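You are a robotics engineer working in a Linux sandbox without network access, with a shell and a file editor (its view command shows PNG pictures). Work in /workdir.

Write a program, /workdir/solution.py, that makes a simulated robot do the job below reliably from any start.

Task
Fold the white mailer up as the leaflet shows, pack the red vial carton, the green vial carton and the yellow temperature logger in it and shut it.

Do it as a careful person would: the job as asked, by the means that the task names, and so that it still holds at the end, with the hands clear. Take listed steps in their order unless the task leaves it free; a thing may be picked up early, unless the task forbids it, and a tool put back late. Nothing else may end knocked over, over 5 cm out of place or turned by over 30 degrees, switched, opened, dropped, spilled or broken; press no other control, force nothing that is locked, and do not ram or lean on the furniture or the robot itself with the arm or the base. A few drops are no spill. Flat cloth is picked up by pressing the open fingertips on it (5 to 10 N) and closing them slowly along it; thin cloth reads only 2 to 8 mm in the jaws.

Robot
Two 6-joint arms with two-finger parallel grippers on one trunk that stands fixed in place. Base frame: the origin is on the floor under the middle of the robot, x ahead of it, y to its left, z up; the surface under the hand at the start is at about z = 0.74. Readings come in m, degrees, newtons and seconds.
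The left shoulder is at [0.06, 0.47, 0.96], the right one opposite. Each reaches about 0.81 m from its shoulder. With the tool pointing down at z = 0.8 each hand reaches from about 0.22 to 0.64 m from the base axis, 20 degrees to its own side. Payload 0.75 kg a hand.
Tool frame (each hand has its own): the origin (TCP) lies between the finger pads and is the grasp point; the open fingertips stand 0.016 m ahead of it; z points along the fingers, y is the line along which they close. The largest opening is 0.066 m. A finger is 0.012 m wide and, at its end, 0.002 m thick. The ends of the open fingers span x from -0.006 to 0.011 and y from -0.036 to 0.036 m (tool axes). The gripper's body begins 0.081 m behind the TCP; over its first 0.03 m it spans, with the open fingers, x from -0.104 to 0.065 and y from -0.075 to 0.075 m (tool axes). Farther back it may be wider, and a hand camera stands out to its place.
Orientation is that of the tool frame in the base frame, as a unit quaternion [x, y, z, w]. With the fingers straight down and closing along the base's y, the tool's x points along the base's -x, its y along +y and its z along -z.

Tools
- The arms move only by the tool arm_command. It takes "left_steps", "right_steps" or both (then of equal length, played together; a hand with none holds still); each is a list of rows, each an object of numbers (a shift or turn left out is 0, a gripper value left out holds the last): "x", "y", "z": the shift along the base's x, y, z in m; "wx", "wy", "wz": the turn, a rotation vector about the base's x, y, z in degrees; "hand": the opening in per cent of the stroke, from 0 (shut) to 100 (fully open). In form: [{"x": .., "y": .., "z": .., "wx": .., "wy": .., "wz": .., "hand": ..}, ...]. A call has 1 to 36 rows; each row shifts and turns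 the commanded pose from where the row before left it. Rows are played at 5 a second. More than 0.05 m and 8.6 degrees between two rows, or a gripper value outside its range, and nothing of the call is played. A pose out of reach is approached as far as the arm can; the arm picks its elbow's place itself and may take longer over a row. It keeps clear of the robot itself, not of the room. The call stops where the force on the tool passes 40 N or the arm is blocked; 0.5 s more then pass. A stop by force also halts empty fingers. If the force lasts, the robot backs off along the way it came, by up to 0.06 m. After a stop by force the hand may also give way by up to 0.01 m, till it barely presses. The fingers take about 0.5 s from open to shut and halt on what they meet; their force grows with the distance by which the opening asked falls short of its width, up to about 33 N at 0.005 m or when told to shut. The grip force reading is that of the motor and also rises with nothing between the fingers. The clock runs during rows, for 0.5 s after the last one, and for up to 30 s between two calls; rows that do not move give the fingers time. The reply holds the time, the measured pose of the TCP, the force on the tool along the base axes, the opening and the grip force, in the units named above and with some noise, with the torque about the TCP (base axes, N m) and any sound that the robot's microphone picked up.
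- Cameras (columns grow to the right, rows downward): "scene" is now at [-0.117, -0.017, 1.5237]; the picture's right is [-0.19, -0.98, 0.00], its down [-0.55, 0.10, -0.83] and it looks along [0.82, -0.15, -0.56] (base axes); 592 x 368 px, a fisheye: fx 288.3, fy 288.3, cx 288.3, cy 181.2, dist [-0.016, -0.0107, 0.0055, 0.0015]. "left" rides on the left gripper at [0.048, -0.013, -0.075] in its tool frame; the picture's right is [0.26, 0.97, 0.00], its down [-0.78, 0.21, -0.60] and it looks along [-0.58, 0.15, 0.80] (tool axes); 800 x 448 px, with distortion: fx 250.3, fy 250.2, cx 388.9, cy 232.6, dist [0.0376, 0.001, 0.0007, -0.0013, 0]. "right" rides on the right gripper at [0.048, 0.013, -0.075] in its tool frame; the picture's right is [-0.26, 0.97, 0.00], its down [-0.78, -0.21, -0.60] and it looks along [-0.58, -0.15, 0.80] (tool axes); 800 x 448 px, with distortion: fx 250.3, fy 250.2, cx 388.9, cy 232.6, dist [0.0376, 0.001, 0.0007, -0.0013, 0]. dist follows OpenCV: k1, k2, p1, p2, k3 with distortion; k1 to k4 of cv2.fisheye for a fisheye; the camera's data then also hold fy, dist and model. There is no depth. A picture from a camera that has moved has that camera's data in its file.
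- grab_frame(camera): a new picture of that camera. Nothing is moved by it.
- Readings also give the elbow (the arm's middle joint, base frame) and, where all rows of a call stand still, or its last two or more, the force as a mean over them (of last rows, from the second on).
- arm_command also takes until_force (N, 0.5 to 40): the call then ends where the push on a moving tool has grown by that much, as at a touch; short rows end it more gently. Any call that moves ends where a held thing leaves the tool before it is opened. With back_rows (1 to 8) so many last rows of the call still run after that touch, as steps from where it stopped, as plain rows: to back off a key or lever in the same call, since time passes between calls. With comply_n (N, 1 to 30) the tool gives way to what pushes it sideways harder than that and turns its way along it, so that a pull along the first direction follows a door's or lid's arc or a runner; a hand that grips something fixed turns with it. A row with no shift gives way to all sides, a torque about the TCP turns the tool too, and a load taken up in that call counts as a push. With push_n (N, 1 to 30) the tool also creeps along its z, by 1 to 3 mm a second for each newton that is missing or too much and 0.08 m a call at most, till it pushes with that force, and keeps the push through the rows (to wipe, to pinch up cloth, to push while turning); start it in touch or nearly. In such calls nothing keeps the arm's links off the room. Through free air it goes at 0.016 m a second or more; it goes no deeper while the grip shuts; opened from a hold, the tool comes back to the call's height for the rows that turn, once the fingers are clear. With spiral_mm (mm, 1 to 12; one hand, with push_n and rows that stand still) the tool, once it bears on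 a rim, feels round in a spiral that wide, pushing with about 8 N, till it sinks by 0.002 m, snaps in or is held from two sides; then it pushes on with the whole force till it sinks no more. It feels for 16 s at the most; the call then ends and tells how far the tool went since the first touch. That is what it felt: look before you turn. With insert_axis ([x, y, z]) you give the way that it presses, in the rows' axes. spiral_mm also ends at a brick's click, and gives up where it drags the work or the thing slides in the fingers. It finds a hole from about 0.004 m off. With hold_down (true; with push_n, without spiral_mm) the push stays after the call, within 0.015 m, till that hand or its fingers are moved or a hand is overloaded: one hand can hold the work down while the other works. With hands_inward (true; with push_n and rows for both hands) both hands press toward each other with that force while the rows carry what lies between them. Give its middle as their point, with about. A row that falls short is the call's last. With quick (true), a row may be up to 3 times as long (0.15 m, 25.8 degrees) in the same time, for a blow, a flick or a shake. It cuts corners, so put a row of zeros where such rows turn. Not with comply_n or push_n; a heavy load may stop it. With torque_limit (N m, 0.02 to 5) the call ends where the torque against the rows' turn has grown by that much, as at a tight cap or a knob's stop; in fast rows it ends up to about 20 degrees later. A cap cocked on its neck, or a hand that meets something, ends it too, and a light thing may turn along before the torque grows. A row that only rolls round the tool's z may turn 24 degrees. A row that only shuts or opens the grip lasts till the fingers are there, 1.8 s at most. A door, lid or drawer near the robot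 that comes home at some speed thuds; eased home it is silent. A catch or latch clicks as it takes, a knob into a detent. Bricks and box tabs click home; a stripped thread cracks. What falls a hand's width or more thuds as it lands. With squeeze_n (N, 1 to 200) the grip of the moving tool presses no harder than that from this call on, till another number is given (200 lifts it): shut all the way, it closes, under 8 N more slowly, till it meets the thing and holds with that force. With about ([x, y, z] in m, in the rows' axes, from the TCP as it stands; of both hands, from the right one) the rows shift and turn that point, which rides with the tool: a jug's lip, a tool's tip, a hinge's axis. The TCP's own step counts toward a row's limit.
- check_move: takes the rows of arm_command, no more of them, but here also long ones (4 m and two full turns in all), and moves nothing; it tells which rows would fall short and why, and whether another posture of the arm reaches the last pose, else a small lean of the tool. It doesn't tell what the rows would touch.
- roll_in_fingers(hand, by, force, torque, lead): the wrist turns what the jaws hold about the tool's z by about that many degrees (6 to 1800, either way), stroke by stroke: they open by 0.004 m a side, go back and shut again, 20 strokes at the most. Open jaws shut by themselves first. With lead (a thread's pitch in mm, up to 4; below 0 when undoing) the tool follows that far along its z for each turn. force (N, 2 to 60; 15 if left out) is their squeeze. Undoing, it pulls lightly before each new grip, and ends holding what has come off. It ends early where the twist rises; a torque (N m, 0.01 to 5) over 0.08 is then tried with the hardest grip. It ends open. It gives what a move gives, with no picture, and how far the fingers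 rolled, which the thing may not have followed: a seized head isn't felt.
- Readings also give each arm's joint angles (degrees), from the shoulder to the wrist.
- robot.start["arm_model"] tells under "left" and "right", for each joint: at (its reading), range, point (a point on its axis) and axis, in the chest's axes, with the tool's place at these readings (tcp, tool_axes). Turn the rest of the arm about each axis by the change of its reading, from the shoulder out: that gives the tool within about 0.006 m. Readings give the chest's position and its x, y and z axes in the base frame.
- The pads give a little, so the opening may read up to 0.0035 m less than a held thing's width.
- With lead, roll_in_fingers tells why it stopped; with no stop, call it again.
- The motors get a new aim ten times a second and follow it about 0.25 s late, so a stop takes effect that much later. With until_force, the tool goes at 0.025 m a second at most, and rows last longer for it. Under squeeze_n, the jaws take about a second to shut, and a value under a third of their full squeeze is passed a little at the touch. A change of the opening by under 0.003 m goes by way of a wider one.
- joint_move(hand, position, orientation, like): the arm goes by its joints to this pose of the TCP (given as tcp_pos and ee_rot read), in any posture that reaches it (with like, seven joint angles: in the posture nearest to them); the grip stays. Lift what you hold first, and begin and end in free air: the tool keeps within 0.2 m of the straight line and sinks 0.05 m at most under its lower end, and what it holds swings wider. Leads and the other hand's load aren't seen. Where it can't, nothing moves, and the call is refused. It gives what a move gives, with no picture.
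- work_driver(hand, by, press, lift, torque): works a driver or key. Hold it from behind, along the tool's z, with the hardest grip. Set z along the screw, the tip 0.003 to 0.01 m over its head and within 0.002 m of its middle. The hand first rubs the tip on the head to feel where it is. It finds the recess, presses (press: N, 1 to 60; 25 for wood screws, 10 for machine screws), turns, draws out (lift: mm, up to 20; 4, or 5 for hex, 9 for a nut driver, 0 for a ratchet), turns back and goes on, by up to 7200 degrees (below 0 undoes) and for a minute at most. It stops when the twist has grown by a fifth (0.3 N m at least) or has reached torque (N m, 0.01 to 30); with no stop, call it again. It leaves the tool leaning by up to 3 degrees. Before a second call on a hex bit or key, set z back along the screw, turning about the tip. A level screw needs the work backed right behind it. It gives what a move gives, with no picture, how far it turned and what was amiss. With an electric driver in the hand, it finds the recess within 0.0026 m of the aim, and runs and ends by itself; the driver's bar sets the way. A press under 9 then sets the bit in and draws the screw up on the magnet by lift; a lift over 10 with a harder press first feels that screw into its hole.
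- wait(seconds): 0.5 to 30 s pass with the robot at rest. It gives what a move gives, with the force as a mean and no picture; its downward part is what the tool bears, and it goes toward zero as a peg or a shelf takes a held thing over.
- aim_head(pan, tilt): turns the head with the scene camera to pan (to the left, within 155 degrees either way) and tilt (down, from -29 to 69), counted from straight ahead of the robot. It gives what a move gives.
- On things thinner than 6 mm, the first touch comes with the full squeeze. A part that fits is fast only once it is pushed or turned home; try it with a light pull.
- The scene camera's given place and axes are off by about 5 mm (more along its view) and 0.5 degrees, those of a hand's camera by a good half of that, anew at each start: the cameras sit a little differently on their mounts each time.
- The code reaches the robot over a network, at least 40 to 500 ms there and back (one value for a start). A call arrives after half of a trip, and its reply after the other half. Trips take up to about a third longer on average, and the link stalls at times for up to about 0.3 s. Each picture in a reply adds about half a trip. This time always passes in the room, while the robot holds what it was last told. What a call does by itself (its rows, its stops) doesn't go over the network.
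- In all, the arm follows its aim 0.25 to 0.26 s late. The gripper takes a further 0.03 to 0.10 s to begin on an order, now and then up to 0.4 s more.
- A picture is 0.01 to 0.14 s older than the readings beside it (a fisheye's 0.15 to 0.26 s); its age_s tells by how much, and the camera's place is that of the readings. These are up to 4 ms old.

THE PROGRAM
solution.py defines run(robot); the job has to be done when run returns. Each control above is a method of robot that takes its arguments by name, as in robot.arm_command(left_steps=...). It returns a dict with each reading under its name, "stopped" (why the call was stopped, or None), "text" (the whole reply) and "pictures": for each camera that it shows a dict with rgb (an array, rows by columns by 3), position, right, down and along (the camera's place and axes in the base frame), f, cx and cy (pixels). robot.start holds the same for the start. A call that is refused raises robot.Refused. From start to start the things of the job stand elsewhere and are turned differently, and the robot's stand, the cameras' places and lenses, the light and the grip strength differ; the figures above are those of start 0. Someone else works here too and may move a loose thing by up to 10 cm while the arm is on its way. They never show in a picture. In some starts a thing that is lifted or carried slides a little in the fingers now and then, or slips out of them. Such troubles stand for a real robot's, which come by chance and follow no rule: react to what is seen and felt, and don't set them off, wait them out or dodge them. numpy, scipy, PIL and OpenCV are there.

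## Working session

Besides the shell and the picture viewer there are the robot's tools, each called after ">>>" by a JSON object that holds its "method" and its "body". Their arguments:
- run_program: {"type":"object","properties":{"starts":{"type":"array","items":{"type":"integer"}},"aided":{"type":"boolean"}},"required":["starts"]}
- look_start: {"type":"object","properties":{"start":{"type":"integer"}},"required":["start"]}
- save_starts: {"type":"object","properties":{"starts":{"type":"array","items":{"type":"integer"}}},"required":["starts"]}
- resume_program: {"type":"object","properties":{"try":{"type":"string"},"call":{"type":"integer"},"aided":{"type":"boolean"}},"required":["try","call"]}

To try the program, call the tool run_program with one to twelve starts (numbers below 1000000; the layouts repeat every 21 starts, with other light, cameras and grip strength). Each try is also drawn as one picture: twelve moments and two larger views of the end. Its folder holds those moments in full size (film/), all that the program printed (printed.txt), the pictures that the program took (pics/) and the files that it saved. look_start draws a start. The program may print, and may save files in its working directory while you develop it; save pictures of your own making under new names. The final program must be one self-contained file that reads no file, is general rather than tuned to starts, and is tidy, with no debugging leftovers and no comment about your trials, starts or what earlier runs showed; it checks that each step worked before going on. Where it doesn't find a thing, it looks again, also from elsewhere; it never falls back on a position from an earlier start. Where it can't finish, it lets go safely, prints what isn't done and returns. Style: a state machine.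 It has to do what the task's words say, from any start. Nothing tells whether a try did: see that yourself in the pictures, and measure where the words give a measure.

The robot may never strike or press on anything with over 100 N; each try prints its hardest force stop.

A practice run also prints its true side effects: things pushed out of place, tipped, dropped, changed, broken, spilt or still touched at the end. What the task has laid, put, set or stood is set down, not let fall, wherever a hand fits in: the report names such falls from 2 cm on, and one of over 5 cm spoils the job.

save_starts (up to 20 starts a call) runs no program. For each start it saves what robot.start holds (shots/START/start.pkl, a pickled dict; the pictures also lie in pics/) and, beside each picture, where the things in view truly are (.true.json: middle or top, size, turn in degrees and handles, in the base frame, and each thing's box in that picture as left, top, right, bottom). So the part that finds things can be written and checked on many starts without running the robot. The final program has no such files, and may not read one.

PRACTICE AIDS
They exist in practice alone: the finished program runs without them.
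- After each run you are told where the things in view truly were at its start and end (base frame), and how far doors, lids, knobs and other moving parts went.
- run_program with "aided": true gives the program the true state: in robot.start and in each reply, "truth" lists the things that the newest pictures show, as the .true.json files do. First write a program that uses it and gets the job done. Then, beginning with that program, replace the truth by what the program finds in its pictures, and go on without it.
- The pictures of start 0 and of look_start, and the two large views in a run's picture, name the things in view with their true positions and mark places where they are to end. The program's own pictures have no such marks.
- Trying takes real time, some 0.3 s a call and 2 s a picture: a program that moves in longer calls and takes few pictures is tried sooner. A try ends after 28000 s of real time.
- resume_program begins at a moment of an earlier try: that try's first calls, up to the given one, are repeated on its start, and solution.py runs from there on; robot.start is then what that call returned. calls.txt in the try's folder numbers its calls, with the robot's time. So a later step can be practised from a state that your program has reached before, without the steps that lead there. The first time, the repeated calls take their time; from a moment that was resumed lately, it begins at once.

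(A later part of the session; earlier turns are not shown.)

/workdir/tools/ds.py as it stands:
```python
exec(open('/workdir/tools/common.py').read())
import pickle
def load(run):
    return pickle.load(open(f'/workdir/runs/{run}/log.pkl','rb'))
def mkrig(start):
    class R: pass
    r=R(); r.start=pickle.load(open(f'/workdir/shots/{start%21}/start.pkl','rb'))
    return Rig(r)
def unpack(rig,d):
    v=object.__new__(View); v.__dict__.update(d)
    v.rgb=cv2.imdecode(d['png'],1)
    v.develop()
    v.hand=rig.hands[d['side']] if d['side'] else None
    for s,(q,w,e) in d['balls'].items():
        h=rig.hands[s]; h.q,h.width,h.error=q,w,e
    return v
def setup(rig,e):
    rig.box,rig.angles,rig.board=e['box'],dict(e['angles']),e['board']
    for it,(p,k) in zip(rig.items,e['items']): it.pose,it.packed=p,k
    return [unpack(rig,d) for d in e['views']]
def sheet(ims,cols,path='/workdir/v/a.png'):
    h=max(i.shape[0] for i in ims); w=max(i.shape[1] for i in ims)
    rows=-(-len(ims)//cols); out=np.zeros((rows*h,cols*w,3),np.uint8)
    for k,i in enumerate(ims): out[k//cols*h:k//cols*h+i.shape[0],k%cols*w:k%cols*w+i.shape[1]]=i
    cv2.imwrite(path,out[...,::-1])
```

```bash
cd /workdir && cat dev/rig.py
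```

```text
# ---------------------------------------------------------------- the arms

TIP = shift(0.0034, 0, 0.016)        # the middle of the fingertips, in the tool frame
STROKE = 0.066
PARKED = np.radians([15, 0, 95])      # the first three joints of an arm that is out of the way
# How far a joint's command has to lead it, going down and going up in angle.
LEAD = np.radians([[-0.2, -1.85, -0.65, -0.2, -0.35, -0.3], [0.2, 0.0, 0.05, 0.3, 0.3, 0.3]])
STIFFNESS = np.array([130.0, 170, 230, 15, 45, 12])      # of the joints, N m/rad
# Errors of one arm: joint offsets, the camera's turn on its mount, the shift of the hand, sag of two joints.
ERROR_SIGMA = np.r_[np.radians([1, 1.5, 1.5, 2, 2, 2]), np.radians([0.3] * 3), [0.0015] * 3, np.radians([1.5] * 2)]


FINGER_BALLS = np.array([(3, 1, 11, 6), (2, 5, -5, 11), (1, 9, -22, 16), (-1, 13, -45, 22), (-2, 14, -66, 26)]) / 1000
PALM_BALLS = np.array([(-8, y, -94, 30) for y in (-56, -28, 0, 28, 56)] + [(48, 0, -90, 36), (-80, 0, -120, 42)]
                      + [(0, 0, z, 42) for z in (-130, -170, -210)]) / 1000
DECK = np.array([(-0.3, -0.6, 0.78), (0.165, 0.6, 0.92)])      # the robot's own base, as a box
# Boxes that the arms keep out of: the base, the bench on the left and the wall on the right.
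SOLIDS = np.array([DECK, [(0.26, 0.435, 0.5), (1, 1, 0.905)], [(-1, -1, 0), (1, -0.61, 2)]])


def room_for(centres, radii):
    """How far balls stay from the solids."""
    return (np.linalg.norm(centres[:, None] - np.clip(centres[:, None], *SOLIDS.transpose(1, 0, 2)), axis=2).min(1) - radii).min()


def gripper_balls(tcp, width):
    finger = FINGER_BALLS + (0, width / 2, 0, 0)
    balls = np.vstack([finger, finger * (1, -1, 1, 1), PALM_BALLS])
    return apply(tcp, balls[:, :3]), balls[:, 3]


def aim(p, along, closing):
    """Fingertip pose: at p, the fingers pointing along a direction and closing along (about) another."""
    z = unit(along)
    y = unit(np.asarray(closing, float) - z * np.dot(closing, z))
    return frame(p, np.array([cross(y, z), y, z]).T)


def pose(p, along, closing, camera=(-1, 0, 0.3), span=0.0):
    """Fingertip pose with the camera on the side nearest to a direction.

    With span (the jaws' opening), p is the end of one pad and the other lies that far along closing."""
    T = aim(p, along, closing) @ shift(0, span / 2, 0)
    return T if T[:3, 0] @ camera > 0 else T @ turn(UP, 180)


def percent(width):
    return float(np.clip(100 * width / STROKE, 0, 100))


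class Hand:
    """One arm: its readings, its command, and how its true pose differs from the read one."""

    def __init__(self, side, start):
        self.side = side
        self.sign = 1 if side == 'left' else -1
        self.chain = Chain(start['arm_model'][side], frame(start['chest position'], np.array(start['chest axes']).T))
        self.error = np.zeros(len(ERROR_SIGMA))
        self.read(start)
        self.mount = inv(self.tcp) @ View(start['pictures'][side]).reported
        self.mount_read = self.mount
        self.opening = self.width
        self.bumps = []       # joint readings at which the arm has met something on a way
        self.stopped()

    def read(self, reply):
        self.tcp = frame(reply[self.side + '_tcp_pos'], Rotation.from_quat(reply[self.side + '_ee_rot']).as_matrix())
        self.q = self.chain.ik(self.tcp, np.radians(np.array(reply[self.side + '_joint angles'])[JOINTS]))[0]
        self.width = reply[self.side + '_gripper_width']
        self.force = np.array(reply[self.side + '_wrist_force'])

    def offsets(self, q, error):
        _, points, axes = self.chain.links(q)
        lever = lambda j, k: cross(points[k] - points[j], (0, 0, -1)) @ axes[j]
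        sag = [0, error[12] * (lever(1, 2) + 2 * lever(1, 5) - 1.2), error[13] * (3 * lever(2, 5) - 0.8), 0, 0, 0]
        return error[:6] + sag

    def true_tcp(self, q, error=None):
        error = self.error if error is None else error
        return self.chain.fk(q + self.offsets(q, error)) @ frame(error[9:12])

    def camera(self, q, error=None):
        error = self.error if error is None else error
        turned = rotm(error[6:9])
        tip = TIP[:3, 3]
        return self.true_tcp(q, error) @ frame(tip - turned @ tip, turned) @ self.mount

    @property
    def tip(self):
        """True pose of the fingertips."""
        return self.true_tcp(self.q) @ TIP

    @property
    def aimed(self):
        """Where the fingertips were last told to be."""
        return self.true_tcp(self.goal) @ TIP

    def balls(self, q):
        """Centres and radii of balls that fill the gripper and the forearm."""
        T, joints, _ = self.chain.links(q + self.error[:6])
        centres, radii = gripper_balls(T, self.width)
        return np.vstack([centres, np.linspace(joints[2], joints[4], 8)]), np.r_[radii, [0.04] * 8]

    def joints_for(self, tip, q):
        """Joint readings at which the fingertips truly have this pose, and by how much that falls short."""
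        q, miss = self.chain.ik(tip @ inv(TIP) @ frame(-self.error[9:12]), q + self.error[:6])
        return q - self.offsets(q - self.error[:6], self.error), miss

    def trace(self, route, q):
        """Joint readings along a route from a first guess, or None where it cannot be followed."""
        out = [self.joints_for(route[0], q)[0]]
        for a, b in zip(route[:1] + route, route):
            d, angle = gap(a, b)
            for t in np.linspace(0, 1, int(max(d / 0.025, angle / 8)) + 2)[1:]:
                q, miss = self.joints_for(blend(a, b, t), out[-1])
                if miss > 0.002:
                    return None
                out.append(q)
        return np.array(out)

    def postures(self, tip):
        """The joint readings, one set for each way the wrist can lie, that give a fingertip pose."""
        for wrist in ((0, 70, 90), (0, -50, -90), (100, 50, 0), (-100, 50, 0), (0, 70, -90), (0, -50, 90)):
            q, miss = self.joints_for(tip, np.radians(np.r_[30, 30, 100, wrist]))
            if miss < 0.002:
                other = q * (1, 1, 1, 1, -1, 1) - np.pi * np.sign(q) * (0, 0, 0, 1, 0, 1)
                return [q, self.joints_for(tip, other)[0]]
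        return []

    def posture_for(self, route):
        """The joint readings at the start of a route from which it is followed best."""
        best, least = None, np.inf
        for q in self.postures(route[0]):
            path = self.trace(route, q)
            if path is not None:
                room = np.minimum(path - self.chain.limits[:, 0], self.chain.limits[:, 1] - path).min()
                room = min(room, np.abs(path[:, 4]).min() - 0.1)      # a straight wrist cannot steer
                cost = 10 * max(0, 0.3 - room) + 0.3 * np.abs(path[0] - self.q).sum() + 0.2 * np.abs(path[:, 3]).max()
                if cost < least:
                    best, least = path[0], cost
        if best is None:
            raise Trouble(f'the {self.side} hand cannot reach its work')
        return best

    def row_to(self, goal, lead):
        """The row (tool pose and opening) that commands these joint readings, with this lead over the friction."""
        T, J = self.chain.jacobian(goal)
        load = J.T @ np.r_[self.push, cross(T[:3, :3] @ TIP[:3, 3], self.push)]
        self.goal, self.lead = goal, lead
        return {'pose': self.chain.fk(goal + lead + load / STIFFNESS)}

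    def row_along(self, goal):
        return self.row_to(goal, np.clip(self.lead + 10 * (goal - self.goal), *LEAD))

    def stopped(self):
        self.command, self.goal, self.lead, self.push = self.tcp, self.q, np.zeros(6), np.zeros(3)


def split_long_rows(rows):
    """Cuts rows (hand -> list) that are longer than the robot takes into equal parts; gives each its pose."""
    out, last = {hand: [] for hand in rows}, {hand: hand.command for hand in rows}
    for both in zip(*rows.values()):
        goals = {hand: row.get('pose', last[hand]) for hand, row in zip(rows, both)}
        parts = 1 + int(max((gap(last[hand], goals[hand]) / np.array([0.049, 8.5])).max() for hand in rows))
        for hand, row in zip(rows, both):
            out[hand] += [dict(row, pose=blend(last[hand], goals[hand], (i + 1) / parts)) for i in range(parts)]
        last = goals
    return out


def as_steps(start, rows):
    """Rows in the robot's own form: each a shift and a turn from the one before."""
    steps = []
    for before, row in zip([start] + [row['pose'] for row in rows], rows):
        change = np.r_[(row['pose'] - before)[:3, 3], np.degrees(rotv(row['pose'] @ inv(before)))]
        steps.append(dict(zip(('x', 'y', 'z', 'wx', 'wy', 'wz'), change.tolist())))
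        if 'hand' in row:
            steps[-1]['hand'] = row['hand']
    return steps


class Rig:
    """Both arms and the cameras, and what is known of the things on the table."""

    def __init__(self, robot):
        self.robot = robot
        self.reply = robot.start
        self.hands = {side: Hand(side, robot.start) for side in SIDES}
        self.left, self.right = self.hands['left'], self.hands['right']
        self.heard = ''
        self.random = np.random.default_rng(0)
        self.head = np.eye(4)         # from the scene camera's reported pose to its true one
        self.box = None               # the mailer's pose
        self.angles = dict.fromkeys(CREASES, 0.0)
        self.board = None             # x of the foot of the leaflet
        self.items = [Item('yellow temperature logger', (60, 36, 18), 48, 13, 0.55),
                      Item('green vial carton', (64, 32, 32), 135, 30, 0.25),
                      Item('red vial carton', (64, 32, 32), 0, 15, 0.36)]
        self.locked = []              # the sides whose tabs are in the floor
        self.holder = None            # the hand that stands inside the mailer
        self.load = None              # the hand that carries a thing, and the way back to where that lay

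    def take(self, reply):
        self.reply = reply
        self.heard += ''.join(re.findall(r'heard: (.*)', reply['text']))
        for hand in self.hands.values():
            hand.read(reply)
        return reply

    def command(self, hand, T, q):
        """Goes to a tool pose by the joints; afterwards the commanded pose is known exactly."""
        self.take(self.robot.joint_move(hand=hand.side, position=T[:3, 3].tolist(),
                                        orientation=Rotation.from_matrix(T[:3, :3]).as_quat().tolist(),
                                        like=np.degrees(np.insert(q, 2, 0)).tolist()))
        hand.command = T

    def resume(self, hand, T):
        """Takes up a commanded pose again after a stop, which has left it at about the measured one."""
        try:
            self.command(hand, T, hand.q)
        except self.robot.Refused:
            hand.command = hand.tcp

    def jump(self, hand, q, halvings=3):
        """Goes straight by the joints to these readings, in halves where the tool would swing wide."""
        path = np.array([hand.chain.fk(p)[:3, 3] for p in np.linspace(hand.q, q, 9)])
        swing = np.linalg.norm(path - np.linspace(path[0], path[-1], 9), axis=1).max()
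        whole = not halvings or (swing < 0.12 and path[:, 2].min() > min(path[0, 2], path[-1, 2]) - 0.025)
        if whole:
            try:
                self.command(hand, hand.chain.fk(q), q)
            except self.robot.Refused as refusal:
                if not halvings:
                    raise Trouble(f'the {hand.side} arm cannot go there ({refusal})')
                whole = False
        if not whole:
            middles = [hand.q + t * (q - hand.q) for t in (0.5, 0.4, 0.6, 0.3, 0.7)]
            self.jump(hand, max(middles, key=lambda p: min(abs(p[4]), 0.25)), halvings - 1)
            return self.jump(hand, q, halvings - 1)
        if self.reply['stopped'] or np.abs(q - hand.q).max() > 0.5 or gap(hand.tcp, hand.command)[0] > 0.06:
            hand.stopped()
            hand.bumps = hand.bumps[-1:] + [hand.q]
            raise Trouble(f'the {hand.side} arm did not arrive')
        hand.goal, hand.lead, hand.push = hand.q, q - hand.q, np.zeros(3)

    def other(self, hand):
        return self.right if hand is self.left else self.left

    def obstacles(self):
        """Points on everything that stands on the table."""
        board = np.stack(np.meshgrid(self.board, np.arange(-0.33, 0.22, 0.03), np.arange(0, 0.3, 0.03)), -1).reshape(-1, 3)
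        return np.vstack([apply(self.box @ folded(name, self.angles), GRIDS[name]) for name in PANELS]
                         + [item.points() for item in self.items if item.pose is not None]
                         + [board + np.outer(board[:, 2], (0.2, 0, 0)) + TABLE * UP])

    def way_to(self, hand, goal, margin):
        """Joint readings to pass on a way to a goal that keeps a margin to everything; or None."""
        things, (others, sizes) = cKDTree(self.obstacles()), self.other(hand).balls(self.other(hand).q)

        def clearance(q):
            centres, radii = hand.balls(q)
            arm = (np.linalg.norm(centres[:, None] - others, axis=2) - sizes).min(1)
            return min((np.min([things.query(centres)[0], centres[:, 2] - TABLE, arm], 0) - radii).min(),
                       room_for(centres, radii) + 0.015, *(0.12 * np.abs(q - bump).max() for bump in hand.bumps))

        ends = {tuple(q): clearance(q) for q in (hand.q, goal)}

        def free(a, b):
            for q in np.linspace(a, b, int(np.abs(b - a).max() / 0.04) + 3)[1:]:
                near_end = min(room - 0.002 + 1.7 * margin * np.abs(q - end).max() for end, room in ends.items())
                if clearance(q) < min(margin, near_end):
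                    return False
            return True

        def near(q):
            moved = [shift(0, hand.sign * out, up) @ hand.chain.fk(q) @ shift(0, 0, -back)
                     for up, back, out in product((0, 0.08, 0.16, 0.24), (0, 0.1), (0, 0.1))]
            vias = [hand.chain.ik(T, q)[0] for T in moved[1:]] + [np.r_[PARKED, q[3:]]]
            vias += [np.clip(q + self.random.normal(0, 0.3, 6), *hand.chain.limits.T) for _ in range(15)]
            return [q] + [via for via in vias if free(q, via)]

        def length(way):
            return 0.3 * len(way) + np.abs(np.diff([hand.q, *way, goal], axis=0) * (2, 2, 2, 1, 1, 1)).max(1).sum()

        if free(hand.q, goal):
            return [goal]
        ways = [[a, *via, b] for a, b in product(near(hand.q), near(goal))
                for via in ([], [np.r_[PARKED, a[3:]], np.r_[PARKED, b[3:]]])]
        for way in sorted(ways, key=length):
            if all(free(a, b) for a, b in zip(way, way[1:])):
                return [b for a, b in zip([hand.q, *way], [*way, goal]) if np.abs(a - b).max() > 1e-3]
        return None

    def go(self, hand, goal):
        ways = (self.way_to(hand, goal, margin) for margin in (0.035, 0.025, 0.015, 0.008))
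        way = next(filter(None, ways), None)
        if way is None:
            raise Trouble(f'the {hand.side} hand finds no free way')
        for q in way:
            self.jump(hand, q)

    def watch(self, hand):
        """Takes a hand to where its camera overlooks the mailer from the side."""
        x, y = np.clip(self.box[:2, 3] + (0, hand.sign * 0.29), (0.33, -0.36), (0.4, 0.25))
        place = pose((x, hand.sign * max(abs(y), 0.22), 0.95), (0.05, -hand.sign * 0.88, -0.47), (1, 0, 0), UP)
        if gap(hand.tip, place)[0] > 0.03 or gap(hand.tip, place)[1] > 8:
            self.travel(hand, [place], STROKE)

    def travel(self, hand, route, opening=None):
        """Goes through free air to the start of a route, in the posture that suits all of it."""
        q = hand.posture_for(route)
        if opening is not None and opening < hand.width - 0.002:
            self.grip({hand: opening})
        self.go(hand, q)
        if opening is not None and opening > hand.width + 0.002:
            self.grip({hand: opening})

    def play(self, rows, **options):
        """Plays rows for one or both hands."""
        rows = split_long_rows(rows)
        while count := min(36, *map(len, rows.values())):
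            steps = {hand.side + '_steps': as_steps(hand.command, part[:count]) for hand, part in rows.items()}
            reply = self.take(self.robot.arm_command(**steps, **options))
            why = reply['stopped'] or ('out of reach' if 'out of reach' in reply['text'] else '')
            slipped = re.search(r'row (\d+).*held thing left', why)
            if why and (self.load or not slipped):
                for hand in self.hands.values():
                    if reply['stopped'] or f'{hand.side} hand out of reach' in reply['text']:
                        hand.stopped()
                raise Trouble(re.split('[;]| [(]the', why)[0])
            count = int(slipped[1]) if slipped else count
            for hand, part in rows.items():
                hand.command, rows[hand] = part[count - 1]['pose'], part[count:]
            if slipped:     # card that gives way in the jaws counts as a thing that has left them
                for hand in self.hands.values():
                    self.resume(hand, hand.command)

    def move(self, paths, speed=0.12, spin=30, opening=None, push=None, settle=0, **options):
        """Takes the fingertips along paths (hand -> pose or list of poses, of equal lengths)."""
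        paths = {hand: [hand.aimed] + (path if isinstance(path, list) else [path]) for hand, path in paths.items()}
        legs = len(next(iter(paths.values()))) - 1
        cost = [max(max(d / speed, a / spin) for d, a in (gap(path[i], path[i + 1]) for path in paths.values()))
                for i in range(legs)]
        clock = np.r_[0, np.cumsum(np.array(cost) + 1e-6)]
        count = int(np.ceil(clock[-1] * 5))
        goals = {hand: [] for hand in paths}
        for hand, path in paths.items():
            q = hand.goal
            for t in np.arange(1, count + 1) * clock[-1] / count:
                i = min(np.searchsorted(clock, t) - 1, legs - 1)
                q, miss = hand.joints_for(blend(path[i], path[i + 1], (t - clock[i]) / (clock[i + 1] - clock[i])), q)
                if miss > 0.003:
                    raise Trouble(f'the {hand.side} hand cannot reach {np.round(path[i + 1][:3, 3], 3)}')
                goals[hand].append(q)
        rows = {hand: [] for hand in paths}
        for hand in paths:
            before, after = hand.push, np.array((push or {}).get(hand, (0, 0, 0)), float)
            for i, q in enumerate(goals[hand]):
                hand.push = before + (after - before) * min(1, (i + 1) / min(count, 3))
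                rows[hand].append(hand.row_along(q))
        for hand, width in (opening or {}).items():
            told = before = hand.opening
            for i, row in enumerate(rows[hand]):
                now = before + (width - before) * (i + 1) / count
                if i + 1 == count or min(abs(now - told), abs(width - now)) > 0.0035:
                    row['hand'], told = percent(now), now
            hand.opening = width
        self.play(rows, **options)
        self.settle(list(paths), settle)

    def follow(self, hand, steps):
        """One row for each (fingertip pose, push)."""
        rows = []
        for tip, push in steps:
            hand.push = np.array(push, float)
            rows.append(hand.row_along(hand.joints_for(tip, hand.goal)[0]))
        self.play({hand: rows})

    def stroke(self, hand, keys, speed=0.04, spin=30):
        """Takes one hand through (fingertip pose, opening, push) keys, all three changing together."""
        rows, last, told = [], (hand.aimed, hand.opening, hand.push), hand.opening
        for key in keys:
            d, angle = gap(last[0], key[0])
            count = max(1, round(5 * max((d + abs(key[1] - last[1]) / 2) / speed, angle / spin)))
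            for t in np.arange(1, count + 1) / count:
                q, miss = hand.joints_for(blend(last[0], key[0], t), hand.goal)
                if miss > 0.003:
                    raise Trouble(f'the {hand.side} hand cannot reach {np.round(key[0][:3, 3], 3)}')
                hand.push = (1 - t) * np.array(last[2], float) + t * np.array(key[2], float)
                rows.append(hand.row_along(q))
                width = (1 - t) * last[1] + t * key[1]
                if abs(width - told) > 0.0032 or (width == 0 < told):
                    rows[-1]['hand'], told = percent(width), width
            last = key
        hand.opening = told
        self.play({hand: rows})

    def settle(self, hands, tries=2, within=0.001):
        """Corrects for what the friction has left between goal and reading."""
        for _ in range(tries):
            rows = {}
            for hand in hands:
                off = gap(hand.tip, hand.aimed)
                if off[0] > within or off[1] > 1.0:
                    e = hand.goal - hand.q
                    edge = np.where(e > 0, np.maximum(LEAD[1], hand.lead), np.minimum(LEAD[0], hand.lead))
                    near = np.abs(edge - hand.lead) < np.radians(0.25)
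                    lead = np.where(near, hand.lead + e, edge)
                    lead = np.where(np.abs(e) < np.radians(0.07), hand.lead, lead)
                    rows[hand] = [hand.row_to(hand.goal, np.clip(lead, LEAD[0] - 0.015, LEAD[1] + 0.015)), {}]
            if not rows:
                return
            self.play(rows)

    def grip(self, widths, **options):
        for hand, width in widths.items():
            hand.opening = width
        self.play({hand: [{'hand': percent(width)}, {}] for hand, width in widths.items()}, **options)

    def look(self, hand=None):
        """A picture from a hand (with the camera's true pose) or from the head."""
        name = hand.side if hand else 'scene'
        reply = self.robot.grab_frame(camera=name)
        view = View(reply['pictures'][name])
        view.hand = hand
        if hand:
            view.q = hand.chain.ik(view.reported @ inv(hand.mount_read), hand.q)[0]
            view.pose = hand.camera(view.q)
            view.opening = hand.width
        else:
            view.pose = self.head @ view.reported
        return view
```

```bash
cd /workdir && cat tools/dry.py tools/tr.sh; sed -n '/^def place_across/,/^def /p;/^def notice/,/^def sight_item/p;/^def in_mailer/,/^$/p' dev/*.py
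```

```text
exec(open('/workdir/tools/ds.py').read())
import collections, time
BEN=np.array([(0.28,0.44,0.5),(0.95,1.2,0.90)])
REC=collections.defaultdict(lambda:9.0); CUR=['']; COUNT=[0]
def where():
    f,names=sys._getframe(2),[]
    while f:
        if f.f_code.co_name not in ('play','move','stroke','follow','command','jump','go','work','run','<module>','rec','dry','settle','grip'): names.append(f.f_code.co_name)
        f=f.f_back
    return '/'.join(names[:2][::-1])
def rec(rig,h,q):
    c,r=h.balls(q); w=where()
    out={'bench':(np.linalg.norm(c-np.clip(c,*BEN),axis=1)-r).min(),'deck':(np.linalg.norm(c-np.clip(c,*DECK),axis=1)-r).min(),'wall':(c[:,1]+0.615-r).min()}
    pts=[i.points() for i in rig.items if i.pose is not None and not i.packed and not (getattr(rig,'target',None) is i)]
    if pts: out['item']=(cKDTree(np.vstack(pts)).query(c)[0]-r).min()
    for k,v in out.items():
        key=(k,CUR[0],w,h.side[0]); REC[key]=min(REC[key],v)
def setq(h,q): h.q=h.goal=q; h.tcp=h.command=h.chain.fk(q)
def jump(rig,h,q,halvings=3):
    COUNT[0]+=1
    for p in np.linspace(h.q,q,12): rec(rig,h,p)
    setq(h,q); h.lead=0*q; h.push=np.zeros(3)
GOALS=collections.defaultdict(list); _row_to=Hand.row_to
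def row_to(h,goal,lead): GOALS[h].append(goal); return _row_to(h,goal,lead)
Hand.row_to=row_to
def play(rig,rows,**o):
    COUNT[0]+=1
    for h in rows:
        for q in GOALS.pop(h,[]): rec(rig,h,q)
        setq(h,h.goal); h.width=max(h.opening,0.002)
    rig.heard='click'
Rig.jump,Rig.play=jump,play
Rig.look=lambda rig,h=None:None
def locate(rig,*h,loose=()): pass
def notice(rig,i,v): return True
def sight_item(rig,i,h): return True
def check_load(rig): pass
def place_across(rig,i,v): return 1000*apply(inv(rig.box),i.pose[:3,3])[1] if in_mailer(rig,i.pose[:3,3]) else None
_carry,_rub=carry,rub_side
def carry(rig,h,i,way,*a,**k):
    rig.target=i; _carry(rig,h,i,way,*a,**k); rig.target=None
    if not in_mailer(rig,i.pose[:3,3]): CARR.append(f'{i.name[0]}>{i.pose[0,3]:.2f},{i.pose[1,3]:.2f},{yaw_of(i.pose):.0f}')
def rub_side(rig,h): _rub(rig,h); rig.angles[h.side+' outer']=8
CARR=[]
def dry(s,jitter=0,seed=0):
    rig=mkrig(s); T={}
    R=np.random.default_rng(seed)
    for c in ('scene','left','right'):
        t=json.load(open(f'/workdir/shots/{s%21}/pics/000_{c}.true.json')); t=t if isinstance(t,list) else t['things']
        T.update({x['name']:x for x in t})
    M=T['white mailer']; rig.box=on_table(*M['centre'][:2],M['yaw']+90); rig.board=0.64
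    if abs(yaw_of(rig.box))>90: rig.box=rig.box@turn(UP,180)
    for i in rig.items: i.pose=on_table(*(T[i.name]['centre'][:2]+R.uniform(-1,1,2)*jitter),T[i.name]['yaw']+(jitter>0)*R.uniform(-90,90))
    for h in rig.hands.values():
        h.error=R.normal(0,1,len(ERROR_SIGMA))*ERROR_SIGMA*0.7
        setq(h,h.joints_for(aim(np.maximum(rig.box[:3,3],(0.3,-1,0))+(0,h.sign*0.22,0.14),(0,-h.sign*0.5,-1),(0,1,0)),h.q)[0])
    CARR.clear(); COUNT[0]=0
    for name,step,*a in states(rig)[1:]:
        CUR[0]=name
        try: step(rig,*a)
        except Trouble as t:
            import traceback; print(s,'TROUBLE',name,t,[(f.name,f.lineno) for f in traceback.extract_tb(t.__traceback__)][1:],[(i.pose[:2,3],round(yaw_of(i.pose))) for i in rig.items],[np.degrees(h.q).round() for h in rig.hands.values()]); break
    return rig
if __name__=='__main__':
    starts=range(21) if sys.argv[1]=='all' else [int(x) for x in sys.argv[1].split(',')]
    jit=float(sys.argv[2]) if len(sys.argv)>2 else 0
    ALL={}
    for s in starts:
        REC.clear(); t=time.time(); dry(s,jit,s)
        print(s,f'{time.time()-t:.0f}s',COUNT[0],' '.join(CARR),flush=True)
        for k,v in REC.items():
            if v<ALL.get(k,(9,))[0]: ALL[k]=(v,s)
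    for k,(v,s) in sorted(ALL.items()):
        if v<{'deck':-0.012,'bench':0.002}.get(k[0],0.008): print(k,f'{v*1e3:.0f} @{s}')
#!/bin/bash
# tr.sh RUN_START FROM TO : compact trace between calls
awk -v a=$2 -v b=$3 '{ if ($1 ~ /^[0-9]+$/) n=$1; if (n>=a && n<=b) print }' /workdir/runs/$1/trace.txt | grep -v "watch/travel\|travel/grip\|^[0-9]* [a-z_/]*$" | sed 's/ (the readings.*//; s/the commanded pose is now the measured one//' | cut -c1-${4:-170}
def place_across(rig, item, view):
    v = _place_across(rig, item, view)
    note(f'  # across {item.name[:5]} {v}')
    return v


def trouble_init(s, *a):
def notice(rig, item, view):
    """Whether a picture shows a thing; its pose is taken from there unless it lies about where it was."""
    patch = coloured(view, item)
    if patch and (item.pose is None or np.hypot(*(patch[1] - item.pose[:3, 3])[:2]) > 0.04):
        item.pose = fit_item(item, view, patch)[0]
    return bool(patch)


def sight_item(rig, item, hand):
def in_mailer(rig, point):
    return bool((np.abs(apply(inv(rig.box), point)[:2]) < (0.06, 0.093)).all())

def place_across(rig, item, view):
    """How far to the left of the mailer's middle a thing lies in it (mm), seen from the head; or None."""
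    patch = coloured(view, item, label=False)
    if patch:
        points = apply(inv(rig.box), view.on_plane(patch[0], TABLE + CARD + item.size[2]))
        low, high = np.percentile(points[:, 1], (3, 97))
        if in_mailer(rig, patch[1]) and high - low < item.size[1] + 0.012:
            return 500 * (low + high)
    return None


# ---------------------------------------------------------------- pictures

class View:
    """One picture with its lens and the camera pose that the robot reported."""

    def __init__(self, pic):
        self.rgb = np.asarray(pic['rgb'])
        self.height, self.width = self.rgb.shape[:2]
        axes = np.array([pic['right'], pic['down'], pic['along']], float).T
        self.reported = frame(pic['position'], Rotation.from_matrix(axes).as_matrix())
        self.pose = self.reported
        self.focal = np.array([pic['f'], pic.get('fy', pic['f'])], float)
        self.centre = np.array([pic['cx'], pic['cy']], float)
        self.dist = np.r_[pic.get('dist', []), np.zeros(5)][:5]
        self.fisheye = pic.get('model') == 'fisheye'
        self.develop()

    def develop(self):
        """Card is lighter than the table where it is lit, and warmer in colour where it is not."""
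        rgb = gaussian_filter(self.rgb.astype(np.float32), (0.7, 0.7, 0))
        self.pale, self.bright = rgb.min(2), rgb.max(2)
        self.light = np.log(rgb.mean(2) + 8)
        self.card = self.light + 6 * np.log((rgb[..., 0] + rgb[..., 1] + 16) / (2 * rgb[..., 2] + 16))

    def pixels(self, X):
        """Pixels of points given in the camera's frame."""
        z = np.maximum(X[..., 2], 1e-3)
        x, y, k = X[..., 0] / z, X[..., 1] / z, self.dist
        r2 = x * x + y * y
        if self.fisheye:
            r = np.sqrt(r2) + 1e-12
            t = np.arctan(r)
            s = t * (1 + k[0] * t ** 2 + k[1] * t ** 4 + k[2] * t ** 6 + k[3] * t ** 8) / r
            xd, yd = x * s, y * s
        else:
            r2 = np.minimum(r2, 20)
            s = 1 + k[0] * r2 + k[1] * r2 ** 2 + k[4] * r2 ** 3
            xd = x * s + 2 * k[2] * x * y + k[3] * (r2 + 2 * x * x)
            yd = y * s + k[2] * (r2 + 2 * y * y) + 2 * k[3] * x * y
        return np.stack([xd, yd], -1) * self.focal + self.centre

    def project(self, P):
        return self.pixels(apply(inv(self.pose), P))

    def inside(self, px, margin=3):
        return ((px[..., 0] > margin) & (px[..., 0] < self.width - 1 - margin)
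                & (px[..., 1] > margin) & (px[..., 1] < self.height - 1 - margin))

    def rays(self, px):
        """Base-frame directions of pixels."""
        px = np.asarray(px, float).reshape(-1, 1, 2)
        K = np.array([[self.focal[0], 0, self.centre[0]], [0, self.focal[1], self.centre[1]], [0, 0, 1]])
        if self.fisheye:
            xy = cv2.fisheye.undistortPoints(px, K, self.dist[:4].copy())
        else:
            xy = cv2.undistortPoints(px, K, self.dist)
        return np.c_[xy.reshape(-1, 2), np.ones(len(px))] @ self.pose[:3, :3].T

    def on_plane(self, px, z):
        d = self.rays(px)
        return self.pose[:3, 3] + d * ((z - self.pose[2, 3]) / np.minimum(d[:, 2], -1e-3))[:, None]

    def sample(self, image, px):
        return map_coordinates(image, [px[..., 1], px[..., 0]], order=1, mode='nearest')

    def normals(self, X, tangent, outward):
        """Pixels of edge points (camera frame) and the edges' outward normals in the picture."""
        px = self.pixels(X)
        t = self.pixels(X + 1e-3 * tangent) - px
        n = np.c_[t[:, 1], -t[:, 0]] / (np.linalg.norm(t, axis=1)[:, None] + 1e-9)
        side = ((self.pixels(X + 1e-3 * outward) - px) * n).sum(1)
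        return px, n * np.where(side < 0, -1, 1)[:, None]

    def find_steps(self, image, px, n, reach, least, floor=None):
        """Along each normal, the strongest fall of the image (not to below floor): offsets, and which were found."""
        s = np.arange(-reach - 2, reach + 2.1, 0.5)
        line = self.sample(image, px[:, None] + n[:, None] * s[None, :, None])
        fall = line[:, :-4] - line[:, 4:]
        if floor is not None:
            fall = np.where(np.c_[line[:, 8:], np.repeat(line[:, -1:], 4, 1)] > floor, fall, 0)
        k = np.clip(np.argmax(fall, 1), 1, fall.shape[1] - 2)
        i = np.arange(len(k))
        bend = fall[i, k - 1] - 2 * fall[i, k] + fall[i, k + 1]
        fine = 0.25 * (fall[i, k - 1] - fall[i, k + 1]) / np.where(bend < -1e-6, bend, -1e9)
        offset = s[2:-2][k] + np.clip(fine, -0.5, 0.5)
        return offset, (fall[i, k] > least) & (np.abs(offset) < reach) & self.inside(px)


def sample_edges(segments, spacing):
```

```bash
cd /workdir && ls runs/084_start0 runs/084_start0/film; cat dev/debug.py | head -120; grep -n "==\|!!\|Trouble\|TROUBLE" runs/084_start10/trace.txt | head -60
```

```text
runs/084_start0:
calls.txt
ck_0.pkl
ck_170.pkl
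ck_19.pkl
ck_221.pkl
ck_281.pkl
ck_334.pkl
ck_374.pkl
ck_427.pkl
ck_475.pkl
ck_508.pkl
ck_538.pkl
ck_567.pkl
ck_582.pkl
ck_619.pkl
ck_647.pkl
ck_674.pkl
film
film.png
log.pkl
pics
printed.txt
solution.py
trace.txt

runs/084_start0/film:
00_0s.png
01_78s.png
02_167s.png
03_357s.png
04_445s.png
05_558s.png
06_648s.png
07_697s.png
08_765s.png
09_849s.png
10_920s.png
11_988s.png


# ================================================================ dev only
import pickle, base64, io, sys as _sys, time as _time, traceback as _tb
np.set_printoptions(suppress=True, precision=1, linewidth=200)
RESUME = None
CHEAT = True
STOP_AT = None
MOST = 6
TROUBLES = []
NAMES = {'front wall': 'front', 'back wall': 'back', 'lid': 'lid', 'tuck flap': 'tuck'}
CENTRES = {'floor': (0, 0), 'front': (-0.0855, 0), 'back': (0.0855, 0), 'lid': (0.170, 0)}
for s_, n_ in ((1, 'left'), (-1, 'right')):
    NAMES.update({n_ + ' ' + a: n_ + ' ' + b for a, b in (('front ear', 'front ear'), ('back ear', 'back ear'), ('outer wall', 'outer'), ('wall top', 'top'), ('inner wall', 'inner'), ('lid wing', 'wing'))})
    CENTRES.update({n_ + ' outer': (0, s_ * 0.1247), n_ + ' top': (0, s_ * 0.1597), n_ + ' inner': (0, s_ * 0.1935)})
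TRUTH, SHOWN, LOG, TRACE, ROWS = {}, {}, [], [], []
short = lambda n: n.replace('left ', 'L').replace('right ', 'R').replace('front ear', 'fe').replace('back ear', 'be')
I = lambda v: ','.join(f'{x:.0f}' for x in v)


def true_state(since):
    T = {n: t for n, t in TRUTH.items() if t['n'] > since}
    ang = {NAMES[n]: t['now'] for n, t in T.items() if 'now' in t and n in NAMES}
    A, Bp = [], []
    known = lambda m: m == 'floor' or (m in ang and known(PANELS[m][0]))
    for n, t in T.items():
        m = 'floor' if n == 'white mailer' else NAMES.get(n)
        if m in CENTRES and 'centre' in t and known(m):
            A.append(apply(folded(m, ang), np.r_[CENTRES[m], 0.0015])[:2]); Bp.append(t['centre'][:2])
    M = T.get('white mailer')
    if M:
        for du in (-0.05, 0.05): A.append((du, 0)); Bp.append(apply(on_table(*M['centre'][:2], M['yaw'] + 90), (du, 0, 0))[:2])
    if len(A) < 2: return None, ang
    A, Bp = np.array(A), np.array(Bp)
    a, b = A - A.mean(0), Bp - Bp.mean(0)
    yaw = np.degrees(np.arctan2((a[:, 0] * b[:, 1] - a[:, 1] * b[:, 0]).sum(), (a * b).sum()))
    return on_table(*(Bp.mean(0) - turn(UP, yaw)[:2, :2] @ A.mean(0)), yaw), ang


def where():
    f, names = _sys._getframe(2), []
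    while f:
        if f.f_code.co_name not in ('g', 'play', 'move', 'stroke', 'follow', 'command', 'jump', 'go', 'work', 'run', '<module>', '_run_code', '_run_module_as_main', '<listcomp>'): names.append(f.f_code.co_name)
        f = f.f_back
    return '/'.join(names[:2][::-1])


class Counted:
    def __init__(s, robot): s._r = robot; s.n = 0; s.start = robot.start; s.Refused = robot.Refused; s.rig = None
    def __getattr__(s, k):
        f = getattr(s._r, k)
        def g(**kw):
            s.n += 1
            r = f(**kw)
            s.where = where()
            for t in r.get('truth') or []: TRUTH[t['name'].replace('white mailer ', '')] = dict(t, n=s.n)
            odd = [l for l in r['text'].split('\n') if not l.startswith(('time:', 'left_', 'right_', 'chest ', 'head pan', 'taken', 'left joints allow', 'right joints allow', 'truth', 'stops so far'))]
            if odd: note(f'<{s.n}> {s.where} ' + ' / '.join(odd)[:300])
            return r
        return g


def note(text, loud=False):
    TRACE.append(text)
    if loud: print(text)


_take, _look, _row_to, _track, _sight_item, _calibrate, _place_across, _Trouble = Rig.take, Rig.look, Hand.row_to, track, sight_item, calibrate, place_across, Trouble.__init__
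def take(rig, reply):
    _take(rig, reply)
    n, s = rig.robot.n, ''
    for h in rig.hands.values():
        if rig.box is not None and np.abs(SHOWN.get(h.side, 0) - h.q).max() > 0.003:
            SHOWN[h.side] = h.q
            s += f" {h.side[0].upper()} {I((inv(rig.box) @ h.tip)[:3, 3] * 1e3)} off {I((inv(rig.box) @ h.tip - inv(rig.box) @ h.aimed)[:3, 3] * 1e3)} F {I(h.force)} w{h.width * 1e3:.1f}"
    for name, t in TRUTH.items():
        if t['n'] == n:
            if 'now' in t and name in NAMES and abs(SHOWN.get(name, 0) - t['now']) >= 1.5:
                SHOWN[name] = t['now']; s += f" {short(NAMES[name])}={t['now']:.0f}"
            elif 'now' not in t and name not in ('inside', 'leaflet') and 'centre' in t:
                v = np.r_[np.array(t['centre']) * 1e3 - (0, 0, 740), t.get('yaw', 0), t.get('tilt', 0) or 0]
                d = np.abs(SHOWN.get(name, v + 5) - v)
                if d.max() > 1.9:
                    SHOWN[name] = v; s += f" [{name.split()[0]} {I(v)}]"
    note(f'{n} {rig.robot.where}{s}')
    return reply
def look(rig, hand=None):
    view = _look(rig, hand)
    view.n, view.balls = rig.robot.n, {s: (h.q, h.width, h.error) for s, h in rig.hands.items()}
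    return view
def row_to(hand, goal, lead):
    return _row_to(hand, goal, lead)
Rig.take, Rig.look, Hand.row_to = take, look, row_to
STATE = ['']


def pack_view(v):
    d = {k: x for k, x in v.__dict__.items() if k not in ('rgb', 'pale', 'bright', 'hand', 'light', 'card')}
    return dict(d, png=cv2.imencode('.png', v.rgb)[1], side=v.hand.side if v.hand else None)


def entry(rig, kind, views, **more):
    LOG.append(dict(more, kind=kind, state=STATE[0], where=where(), views=[pack_view(v) for v in views], box=rig.box, angles=dict(rig.angles), board=rig.board,
                    items=[(i.pose, i.packed) for i in rig.items], truth={k: dict(t) for k, t in TRUTH.items()}, true=true_state(views[0].n - 1)))
    return LOG[-1]


def true_item(item):
    t = TRUTH[item.name]
    return on_table(*t['centre'][:2], t['yaw'])


def track(rig, views, loose=()):
    e = entry(rig, 'track', views, loose=loose)
    (B, ang), before, q = e['true'], rig.box, 0
    try: q = _track(rig, views, loose)
    finally:
        e['got'] = rig.box, dict(rig.angles); rig.sights = None
        d = inv(before) @ rig.box
        s = f"  #{len(LOG) - 1} q{q:.2f} box {I(rig.box[:2, 3] * 1e3)},{yaw_of(rig.box):.0f} moved {I(d[:2, 3] * 1e3)},{yaw_of(d):.0f} " + ' '.join(f'{short(n)}={rig.angles[n]:.0f}' for n in loose)
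1:== survey @0 t0
20:== back wall @19 t26
113:!! stopped in row 7 (right hand): the force on the tool passed its limit at 40 N
114:== back wall @121 t146
178:!! stopped in row 2 (right hand): the force on the tool passed its limit at 43 N
179:== back wall @188 t236
205:!! out of reach
206:== back wall @216 t275
239:== lid back @254 t320
285:== front wall @306 t384
342:== left ears @367 t465
389:== right ears @420 t542
425:== right side @460 t606
473:== left side @512 t674
497:!! stopped in row 9 (right hand): the force on the tool passed its limit at 40 N
498:== left side @537 t704
553:== set sides @595 t783
581:== right wing @628 t823
609:== left wing @658 t876
635:== logger @687 t916
668:== green carton @723 t961
694:== red carton @749 t996
703:!! the left hand cannot reach the red vial carton
704:== red carton @756 t1001
740:== shut @793 t1048
764:== shut @818 t1084
794:== shut @851 t1129
```

```bash
cd /workdir && tools/tr.sh 084_start10 95 260 200 | grep -v "locate\|inspect" | head -110
```

```text
95 set_aside/carry L -128,332,60 off 0,-1,1 F 10,-4,-8 w31.1 R 56,-285,205 off -2,-1,2 F 2,-1,-2 w66.2 [red 252,312,57,-179,1]
96 set_aside/carry L -128,330,41 off 0,-2,-0 F 2,-1,6 w31.1 [red 251,310,38,-180,1]
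97 carry/settle L -128,331,41 off 0,-1,-0 F 7,-6,-6 w31.1
98 carry/settle L -129,333,41 off -1,1,-0 F 7,-5,-8 w31.1 [red 250,313,38,-179,0]
99 set_aside/carry L -126,333,20 off 2,1,1 F 3,-3,5 w31.1 [red 253,312,17,-179,1]
101 carry/set_free L -127,334,43 off 1,1,-1 F -1,2,-9 w38.3
102 carry/set_free L -121,334,102 off -0,0,-1 F -1,-0,-8 w38.3
  #8 q0.97 box 325,-41,-10 moved -0,-0,0  ERR 4,0,-0.1 
110 lower/travel R 88,-55,80 off 30,230,-123 F -10,-9,2 w29.8
111 hold/lower L -48,285,211 off 0,0,0 F 1,-3,-0 w65.8 R 82,-33,8 off -0,2,2 F -8,-8,10 w30.0 [white 322,-39,1,-100,0]
112 lower/settle R 83,-32,8 off 1,3,2 F 2,2,10 w30.3 [white 324,-37,2,-101,0]
113 hold_wall/hold R 83,-32,7 off 1,3,2 F 8,9,23 w30.3
  #9 q0.96 box 328,-38,-11 moved 2,3,-0  ERR 4,0,-0.1 
116 come/travel L 80,130,88 off 131,-152,-122 F -14,13,0 w65.8
117 raise_wall/rub_ear L 81,116,17 off -3,2,-1 F -10,10,4 w65.8
118 raise_wall/rub_ear L 82,113,5 off -2,1,-1 F -14,14,6 w65.9
119 rub_ear/settle L 83,111,5 off -1,-1,-1 F -14,13,7 w65.9 R 81,-35,7 off 1,3,2 F 5,8,23 w29.9
120 rub_ear/settle L 86,114,6 off 2,1,0 F -0,0,-3 w65.8
<121> raise_wall/rub_ear stopped in row 7 (right hand): the force on the tool passed its limit at 40 N
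121 raise_wall/rub_ear L 85,102,16 off 1,22,-21 F 7,-7,0 w65.8 R 83,-38,7 off 3,-0,2 F -2,-4,4 w30.1 [white 325,-41,2,-101,0] Lbe=7
!! stopped in row 7 (right hand): the force on the tool passed its limit at 40 N
== back wall @121 t146
122 back_off/resume L 84,103,14 off -1,1,-3 F -7,7,0 w65.8
123 back_off/resume R 83,-38,8 off -0,0,-0 F -0,-0,2 w30.2
125 recover/back_off L 85,117,76 off -3,4,-12 F -2,1,-8 w65.8
126 recover/back_off L 85,117,108 off -2,3,-10 F -2,1,-8 w65.8
127 back_off/grip R 83,-37,8 off 1,1,0 F 1,-0,1 w44.0 [white 321,-41,2,-101,0]
128 recover/back_off L 86,116,110 off -1,3,-8 F 3,-4,-6 w65.8 R 92,-61,70 off -3,-4,-7 F -3,-2,-6 w44.0
129 recover/back_off R 96,-61,101 off 1,-3,-6 F -1,0,-6 w44.0
  #10 q0.97 box 325,-42,-11 moved -2,-5,-1 front=1 back=0 lid=-0 tuck=1 Lfe=1 Lbe=7 Louter=2 Ltop=-1 Linner=-1 Lwing=0 Rfe=2 Rbe=2 Router=2 Rtop=-0 Rinner=-1 Rwing=1 ERR 4,0,-0.1 
137 lower/travel R 87,-55,81 off 25,224,-121 F -10,-9,3 w29.9
138 hold/lower R 82,-35,8 off -0,0,2 F -9,-7,8 w29.8
139 lower/settle R 82,-34,7 off 0,1,2 F -11,-10,11 w29.8
140 hold_wall/hold R 83,-33,7 off 1,2,2 F -6,-4,26 w29.8 [white 323,-39,2,-101,0]
  #11 q0.96 box 327,-40,-12 moved 1,3,-0  ERR 4,0,-0.1 
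143 come/travel L 80,129,89 off 136,-155,-113 F -15,14,0 w65.8 R 81,-36,7 off 1,2,2 F -7,-4,22 w29.8
144 raise_wall/rub_ear L 80,115,16 off -4,0,-2 F -12,13,3 w65.8
145 raise_wall/rub_ear L 81,112,5 off -3,-0,-1 F -13,15,8 w65.9
146 rub_ear/settle L 87,112,5 off 3,-1,-1 F 5,-5,-2 w65.8
147 rub_ear/settle L 84,112,5 off 0,-0,-0 F -1,-2,-3 w65.8
148 raise_wall/rub_ear L 81,81,32 off -3,2,-6 F -15,17,1 w65.9 R 82,-37,7 off 1,1,2 F -5,-4,24 w30.0 Lbe=56
149 raise_wall/rub_ear L 80,116,22 off -4,1,-11 F 16,-15,-4 w65.8 Lbe=26
150 raise_wall/rub_ear L 81,113,18 off -3,-1,0 F 3,-4,4 w65.8
151 raise_wall/rub_ear L 81,112,5 off -3,-0,-1 F -15,16,8 w65.9
152 rub_ear/settle L 83,111,5 off -1,-2,-1 F -13,13,4 w65.8 R 82,-37,7 off 1,1,2 F -5,-3,24 w30.0
153 rub_ear/settle L 84,110,5 off 0,-2,-1 F 12,-15,-0 w65.5
154 raise_wall/rub_ear L 79,80,32 off -5,1,-6 F -15,18,2 w66.0 Lbe=57
155 raise_wall/rub_ear L 80,117,22 off -4,2,-10 F 15,-16,-5 w65.9 Lbe=30
156 raise_wall/rub_ear L 81,131,86 off -3,5,-10 F 1,-1,-6 w65.9 R 82,-37,7 off 1,1,2 F -4,-3,24 w30.0
  #12 q0.94 box 328,-41,-12 moved 1,-1,-0 Lbe=30 ERR 5,0,-0.2 
159 pinch_ear/travel L 178,-5,240 off 95,-132,144 F -11,17,-2 w65.9
160 pinch_ear/travel L 241,72,194 off 63,76,-46 F 13,-11,-8 w65.9
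161 pinch_ear/travel L 84,167,81 off -157,96,-113 F 13,-8,-8 w65.9
162 raise_wall/pinch_ear L 88,128,26 off -0,0,-3 F -11,8,6 w65.9
163 pinch_ear/settle L 91,125,26 off 3,-2,-2 F 10,-6,-4 w65.9
164 raise_wall/pinch_ear L 87,99,30 off -1,1,-6 F -4,3,-3 w65.9
165 raise_wall/pinch_ear L 101,96,11 off -2,1,-3 F -15,10,7 w27.3
166 raise_wall/pinch_ear L 104,98,5 off 1,1,-2 F 2,-1,3 w6.5 Lbe=34
167 pinch/grip L 104,96,7 off 1,-0,-1 F -3,1,6 w1.5 Lbe=42
168 raise_wall/let_go L 104,96,7 off 1,-0,-1 F -4,0,8 w1.5 R 82,-35,8 off 2,2,3 F 2,-2,9 w30.4
169 raise_wall/let_go R 82,-98,50 off 2,-1,-3 F 9,8,-6 w29.8
170 lower/travel R 1,-179,69 off -79,-82,16 F 10,4,-6 w29.8
171 hold/lower R -9,-148,6 off 1,1,1 F -7,-6,10 w30.7
172 lower/settle R -9,-149,6 off 1,1,1 F -1,1,6 w29.9
173 lay_wall_over/hold R -9,-149,6 off 1,1,1 F 1,5,20 w29.7
174 raise_wall/lay_wall_over L 22,99,33 off 8,2,2 F 12,-8,17 w3.2 [white 320,-39,2,-101,0] Rbe=-8 Lbe=-36 Lwing=-12
175 lay_wall_over/let_go L 20,99,31 off 6,2,0 F 8,-6,15 w2.7 Rbe=-16
176 lay_wall_over/let_go L 19,99,29 off 4,3,-2 F 5,-4,16 w1.8 R -10,-171,104 off 0,-1,1 F 8,5,-6 w30.1 [white 318,-37,4,-102,1] back=149 Rbe=-28 Louter=2 Lbe=-40
  #13 q0.95 box 323,-39,-12 moved -5,1,0 back=148 ERR 6,-1,0.5 Lwing:+12
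180 press_wall/travel L 23,99,29 off 3,3,-2 F 4,-3,16 w1.8 R 11,-20,90 off 16,151,-13 F -11,-12,1 w20.1 Rbe=-34 lid=2 Lfe=2
181 raise_wall/press_wall R 15,-14,38 off -0,1,-1 F 3,4,5 w20.1 [white 316,-36,4,-103,2] Rbe=-35
182 raise_wall/press_wall L 22,99,28 off 3,3,-3 F 4,-4,14 w1.8 R 12,-16,29 off 3,-1,-2 F 8,6,24 w19.9 [white 315,-35,1,-104,0] back=152 Rbe=-38
183 raise_wall/press_wall L 22,99,28 off 0,-0,-0 F -12,11,11 w1.9 Rbe=-42 Lbe=-42
184 press_wall/grip L 23,99,25 off 0,-0,-2 F -7,6,5 w19.7 R 11,-17,27 off 2,-2,-4 F 5,5,17 w19.7 back=154 Rbe=-48 lid=-2 Lbe=-49
185 raise_wall/press_wall L 22,172,95 off -0,3,-3 F 11,-7,-7 w19.7 Rbe=-54 lid=-4 Lbe=-54
186 raise_wall/press_wall R 8,-16,24 off 2,-1,-3 F 4,6,23 w19.4 back=158 Rbe=-61 lid=-8 Lbe=-61
187 raise_wall/press_wall R 7,-16,21 off 2,-1,-3 F 6,11,30 w18.9 back=162 Rbe=-72 lid=-12 Lbe=-72
<188> raise_wall/press_wall stopped in row 2 (right hand): the force on the tool passed its limit at 43 N
188 raise_wall/press_wall L 20,173,96 off -1,4,-3 F -1,1,0 w19.7 R 7,-15,22 off 4,0,1 F 1,0,6 w20.3 Rbe=-76 lid=-11 Lbe=-76
!! stopped in row 2 (right hand): the force on the tool passed its limit at 43 N
== back wall @188 t236
189 back_off/resume back=160 Rbe=-72 Lbe=-72
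191 back_off/grip L 20,174,95 off -0,1,-0 F -1,1,-1 w33.6 R 8,-15,23 off 0,-0,1 F -1,-4,5 w20.4 Rbe=-70 lid=-9 Lbe=-70
192 recover/back_off L 20,223,146 off -1,0,-2 F 3,-1,-7 w33.6 Rbe=-68 Lbe=-68 tuck=-3
193 recover/back_off L 18,224,174 off -3,2,-4 F -1,-0,-6 w33.6 back=158
194 back_off/grip R 8,-14,25 off 1,1,2 F 2,2,6 w34.1 [white 313,-39,1,-104,0]
195 recover/back_off L 19,224,176 off -2,1,-3 F 0,-1,-8 w33.6 R 23,-26,85 off -2,-2,-8 F -2,-2,-7 w34.5 [white 294,-42,1,-107,0] back=102 Rbe=-38 Louter=0 lid=-0 Lbe=-38
196 recover/back_off R 25,-27,116 off -0,-2,-7 F -3,-2,-7 w34.5 back=100 tuck=-1
  #14 q0.75 box 298,-42,-17 moved -24,-8,-5 front=2 back=96 lid=-0 tuck=-0 Lfe=3 Lbe=-39 Louter=3 Ltop=-1 Linner=-4 Lwing=-12 Rfe=4 Rbe=-37 Router=49 Rtop=89 Rinner=103 Rwing=1 ERR 3,1,-0.1 Router:+49
206 bring/travel L 111,346,150 off 165,58,-62 F -10,5,2 w0.0
207 bring/travel L -29,150,45 off -140,-196,-105 F -10,7,4 w0.0 back=96
209 bring/travel L -29,149,46 off 1,-1,1 F -7,5,4 w0.0 R 39,-155,59 off -76,111,-144 F 3,1,4 w0.0
210 bring/travel R -21,-145,50 off -60,10,-8 F 1,3,4 w0.0
  #15 q0.70 box 298,-42,-17 moved 0,-0,-0  ERR 3,1,-0.1 Router:+50 Rtop:+89 Rinner:+103
214 bring/slide L -27,146,4 off -2,0,-1 F -6,7,6 w0.0 R -25,-146,5 off -0,-0,-0 F -5,-5,6 w0.0
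215 slide/settle L -24,146,4 off 1,-0,-1 F -7,6,6 w0.0 R -25,-146,4 off -0,0,-1 F -4,-6,6 w0.0
<216> bring/slide right hand out of reach, approached as far as the arm can: row 2 (row 2: the arm would meet the robot's body; short by 0.006 m and 1.0 degrees)
216 bring/slide L -24,146,3 off 1,0,-1 F -5,6,19 w0.0 R -26,-145,4 off -1,1,-0 F -4,-8,8 w0.0
!! out of reach
== back wall @216 t275
217 back_off/resume L -23,146,4 off 1,-0,0 F 0,1,3 w0.0
218 back_off/resume L -23,146,4 off 1,-0,0 F 1,3,2 w0.0 R -26,-145,4 off -0,0,-0 F -1,-4,-0 w0.0
219 back_off/grip L -22,143,8 off 2,-4,5 F -1,-1,4 w13.0 R -26,-144,4 off 0,1,-0 F -1,0,-0 w0.0
220 recover/back_off L -30,186,61 off -0,0,-2 F 8,-8,-8 w14.1 R -25,-144,4 off 1,1,0 F -0,2,-1 w0.0
221 recover/back_off L -30,187,90 off -0,1,-3 F -2,0,-7 w14.1
222 back_off/grip L -30,187,91 off 0,1,-2 F -2,1,-8 w14.1 R -25,-141,8 off 1,4,4 F -3,0,4 w13.0 [white 294,-44,2,-107,0]
223 recover/back_off R -6,-178,66 off 2,3,2 F 7,7,-8 w13.9
224 recover/back_off L -29,187,93 off 1,1,-1 F 1,-1,-7 w14.1 R -7,-180,94 off 1,2,0 F -1,0,-8 w13.9
  #16 q0.91 box 298,-46,-17 moved 2,-3,0 front=1 back=95 lid=-0 tuck=-1 Lfe=2 Lbe=-39 Louter=3 Ltop=-2 Linner=-1 Lwing=-12 Rfe=3 Rbe=-38 Router=2 Rtop=-6 Rinner=5 Rwing=3 ERR 4,0,0.0 Rtop:-6 Rinner:+5
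233 bring/travel L -31,149,47 off 22,-141,-154 F -7,8,4 w0.0
```

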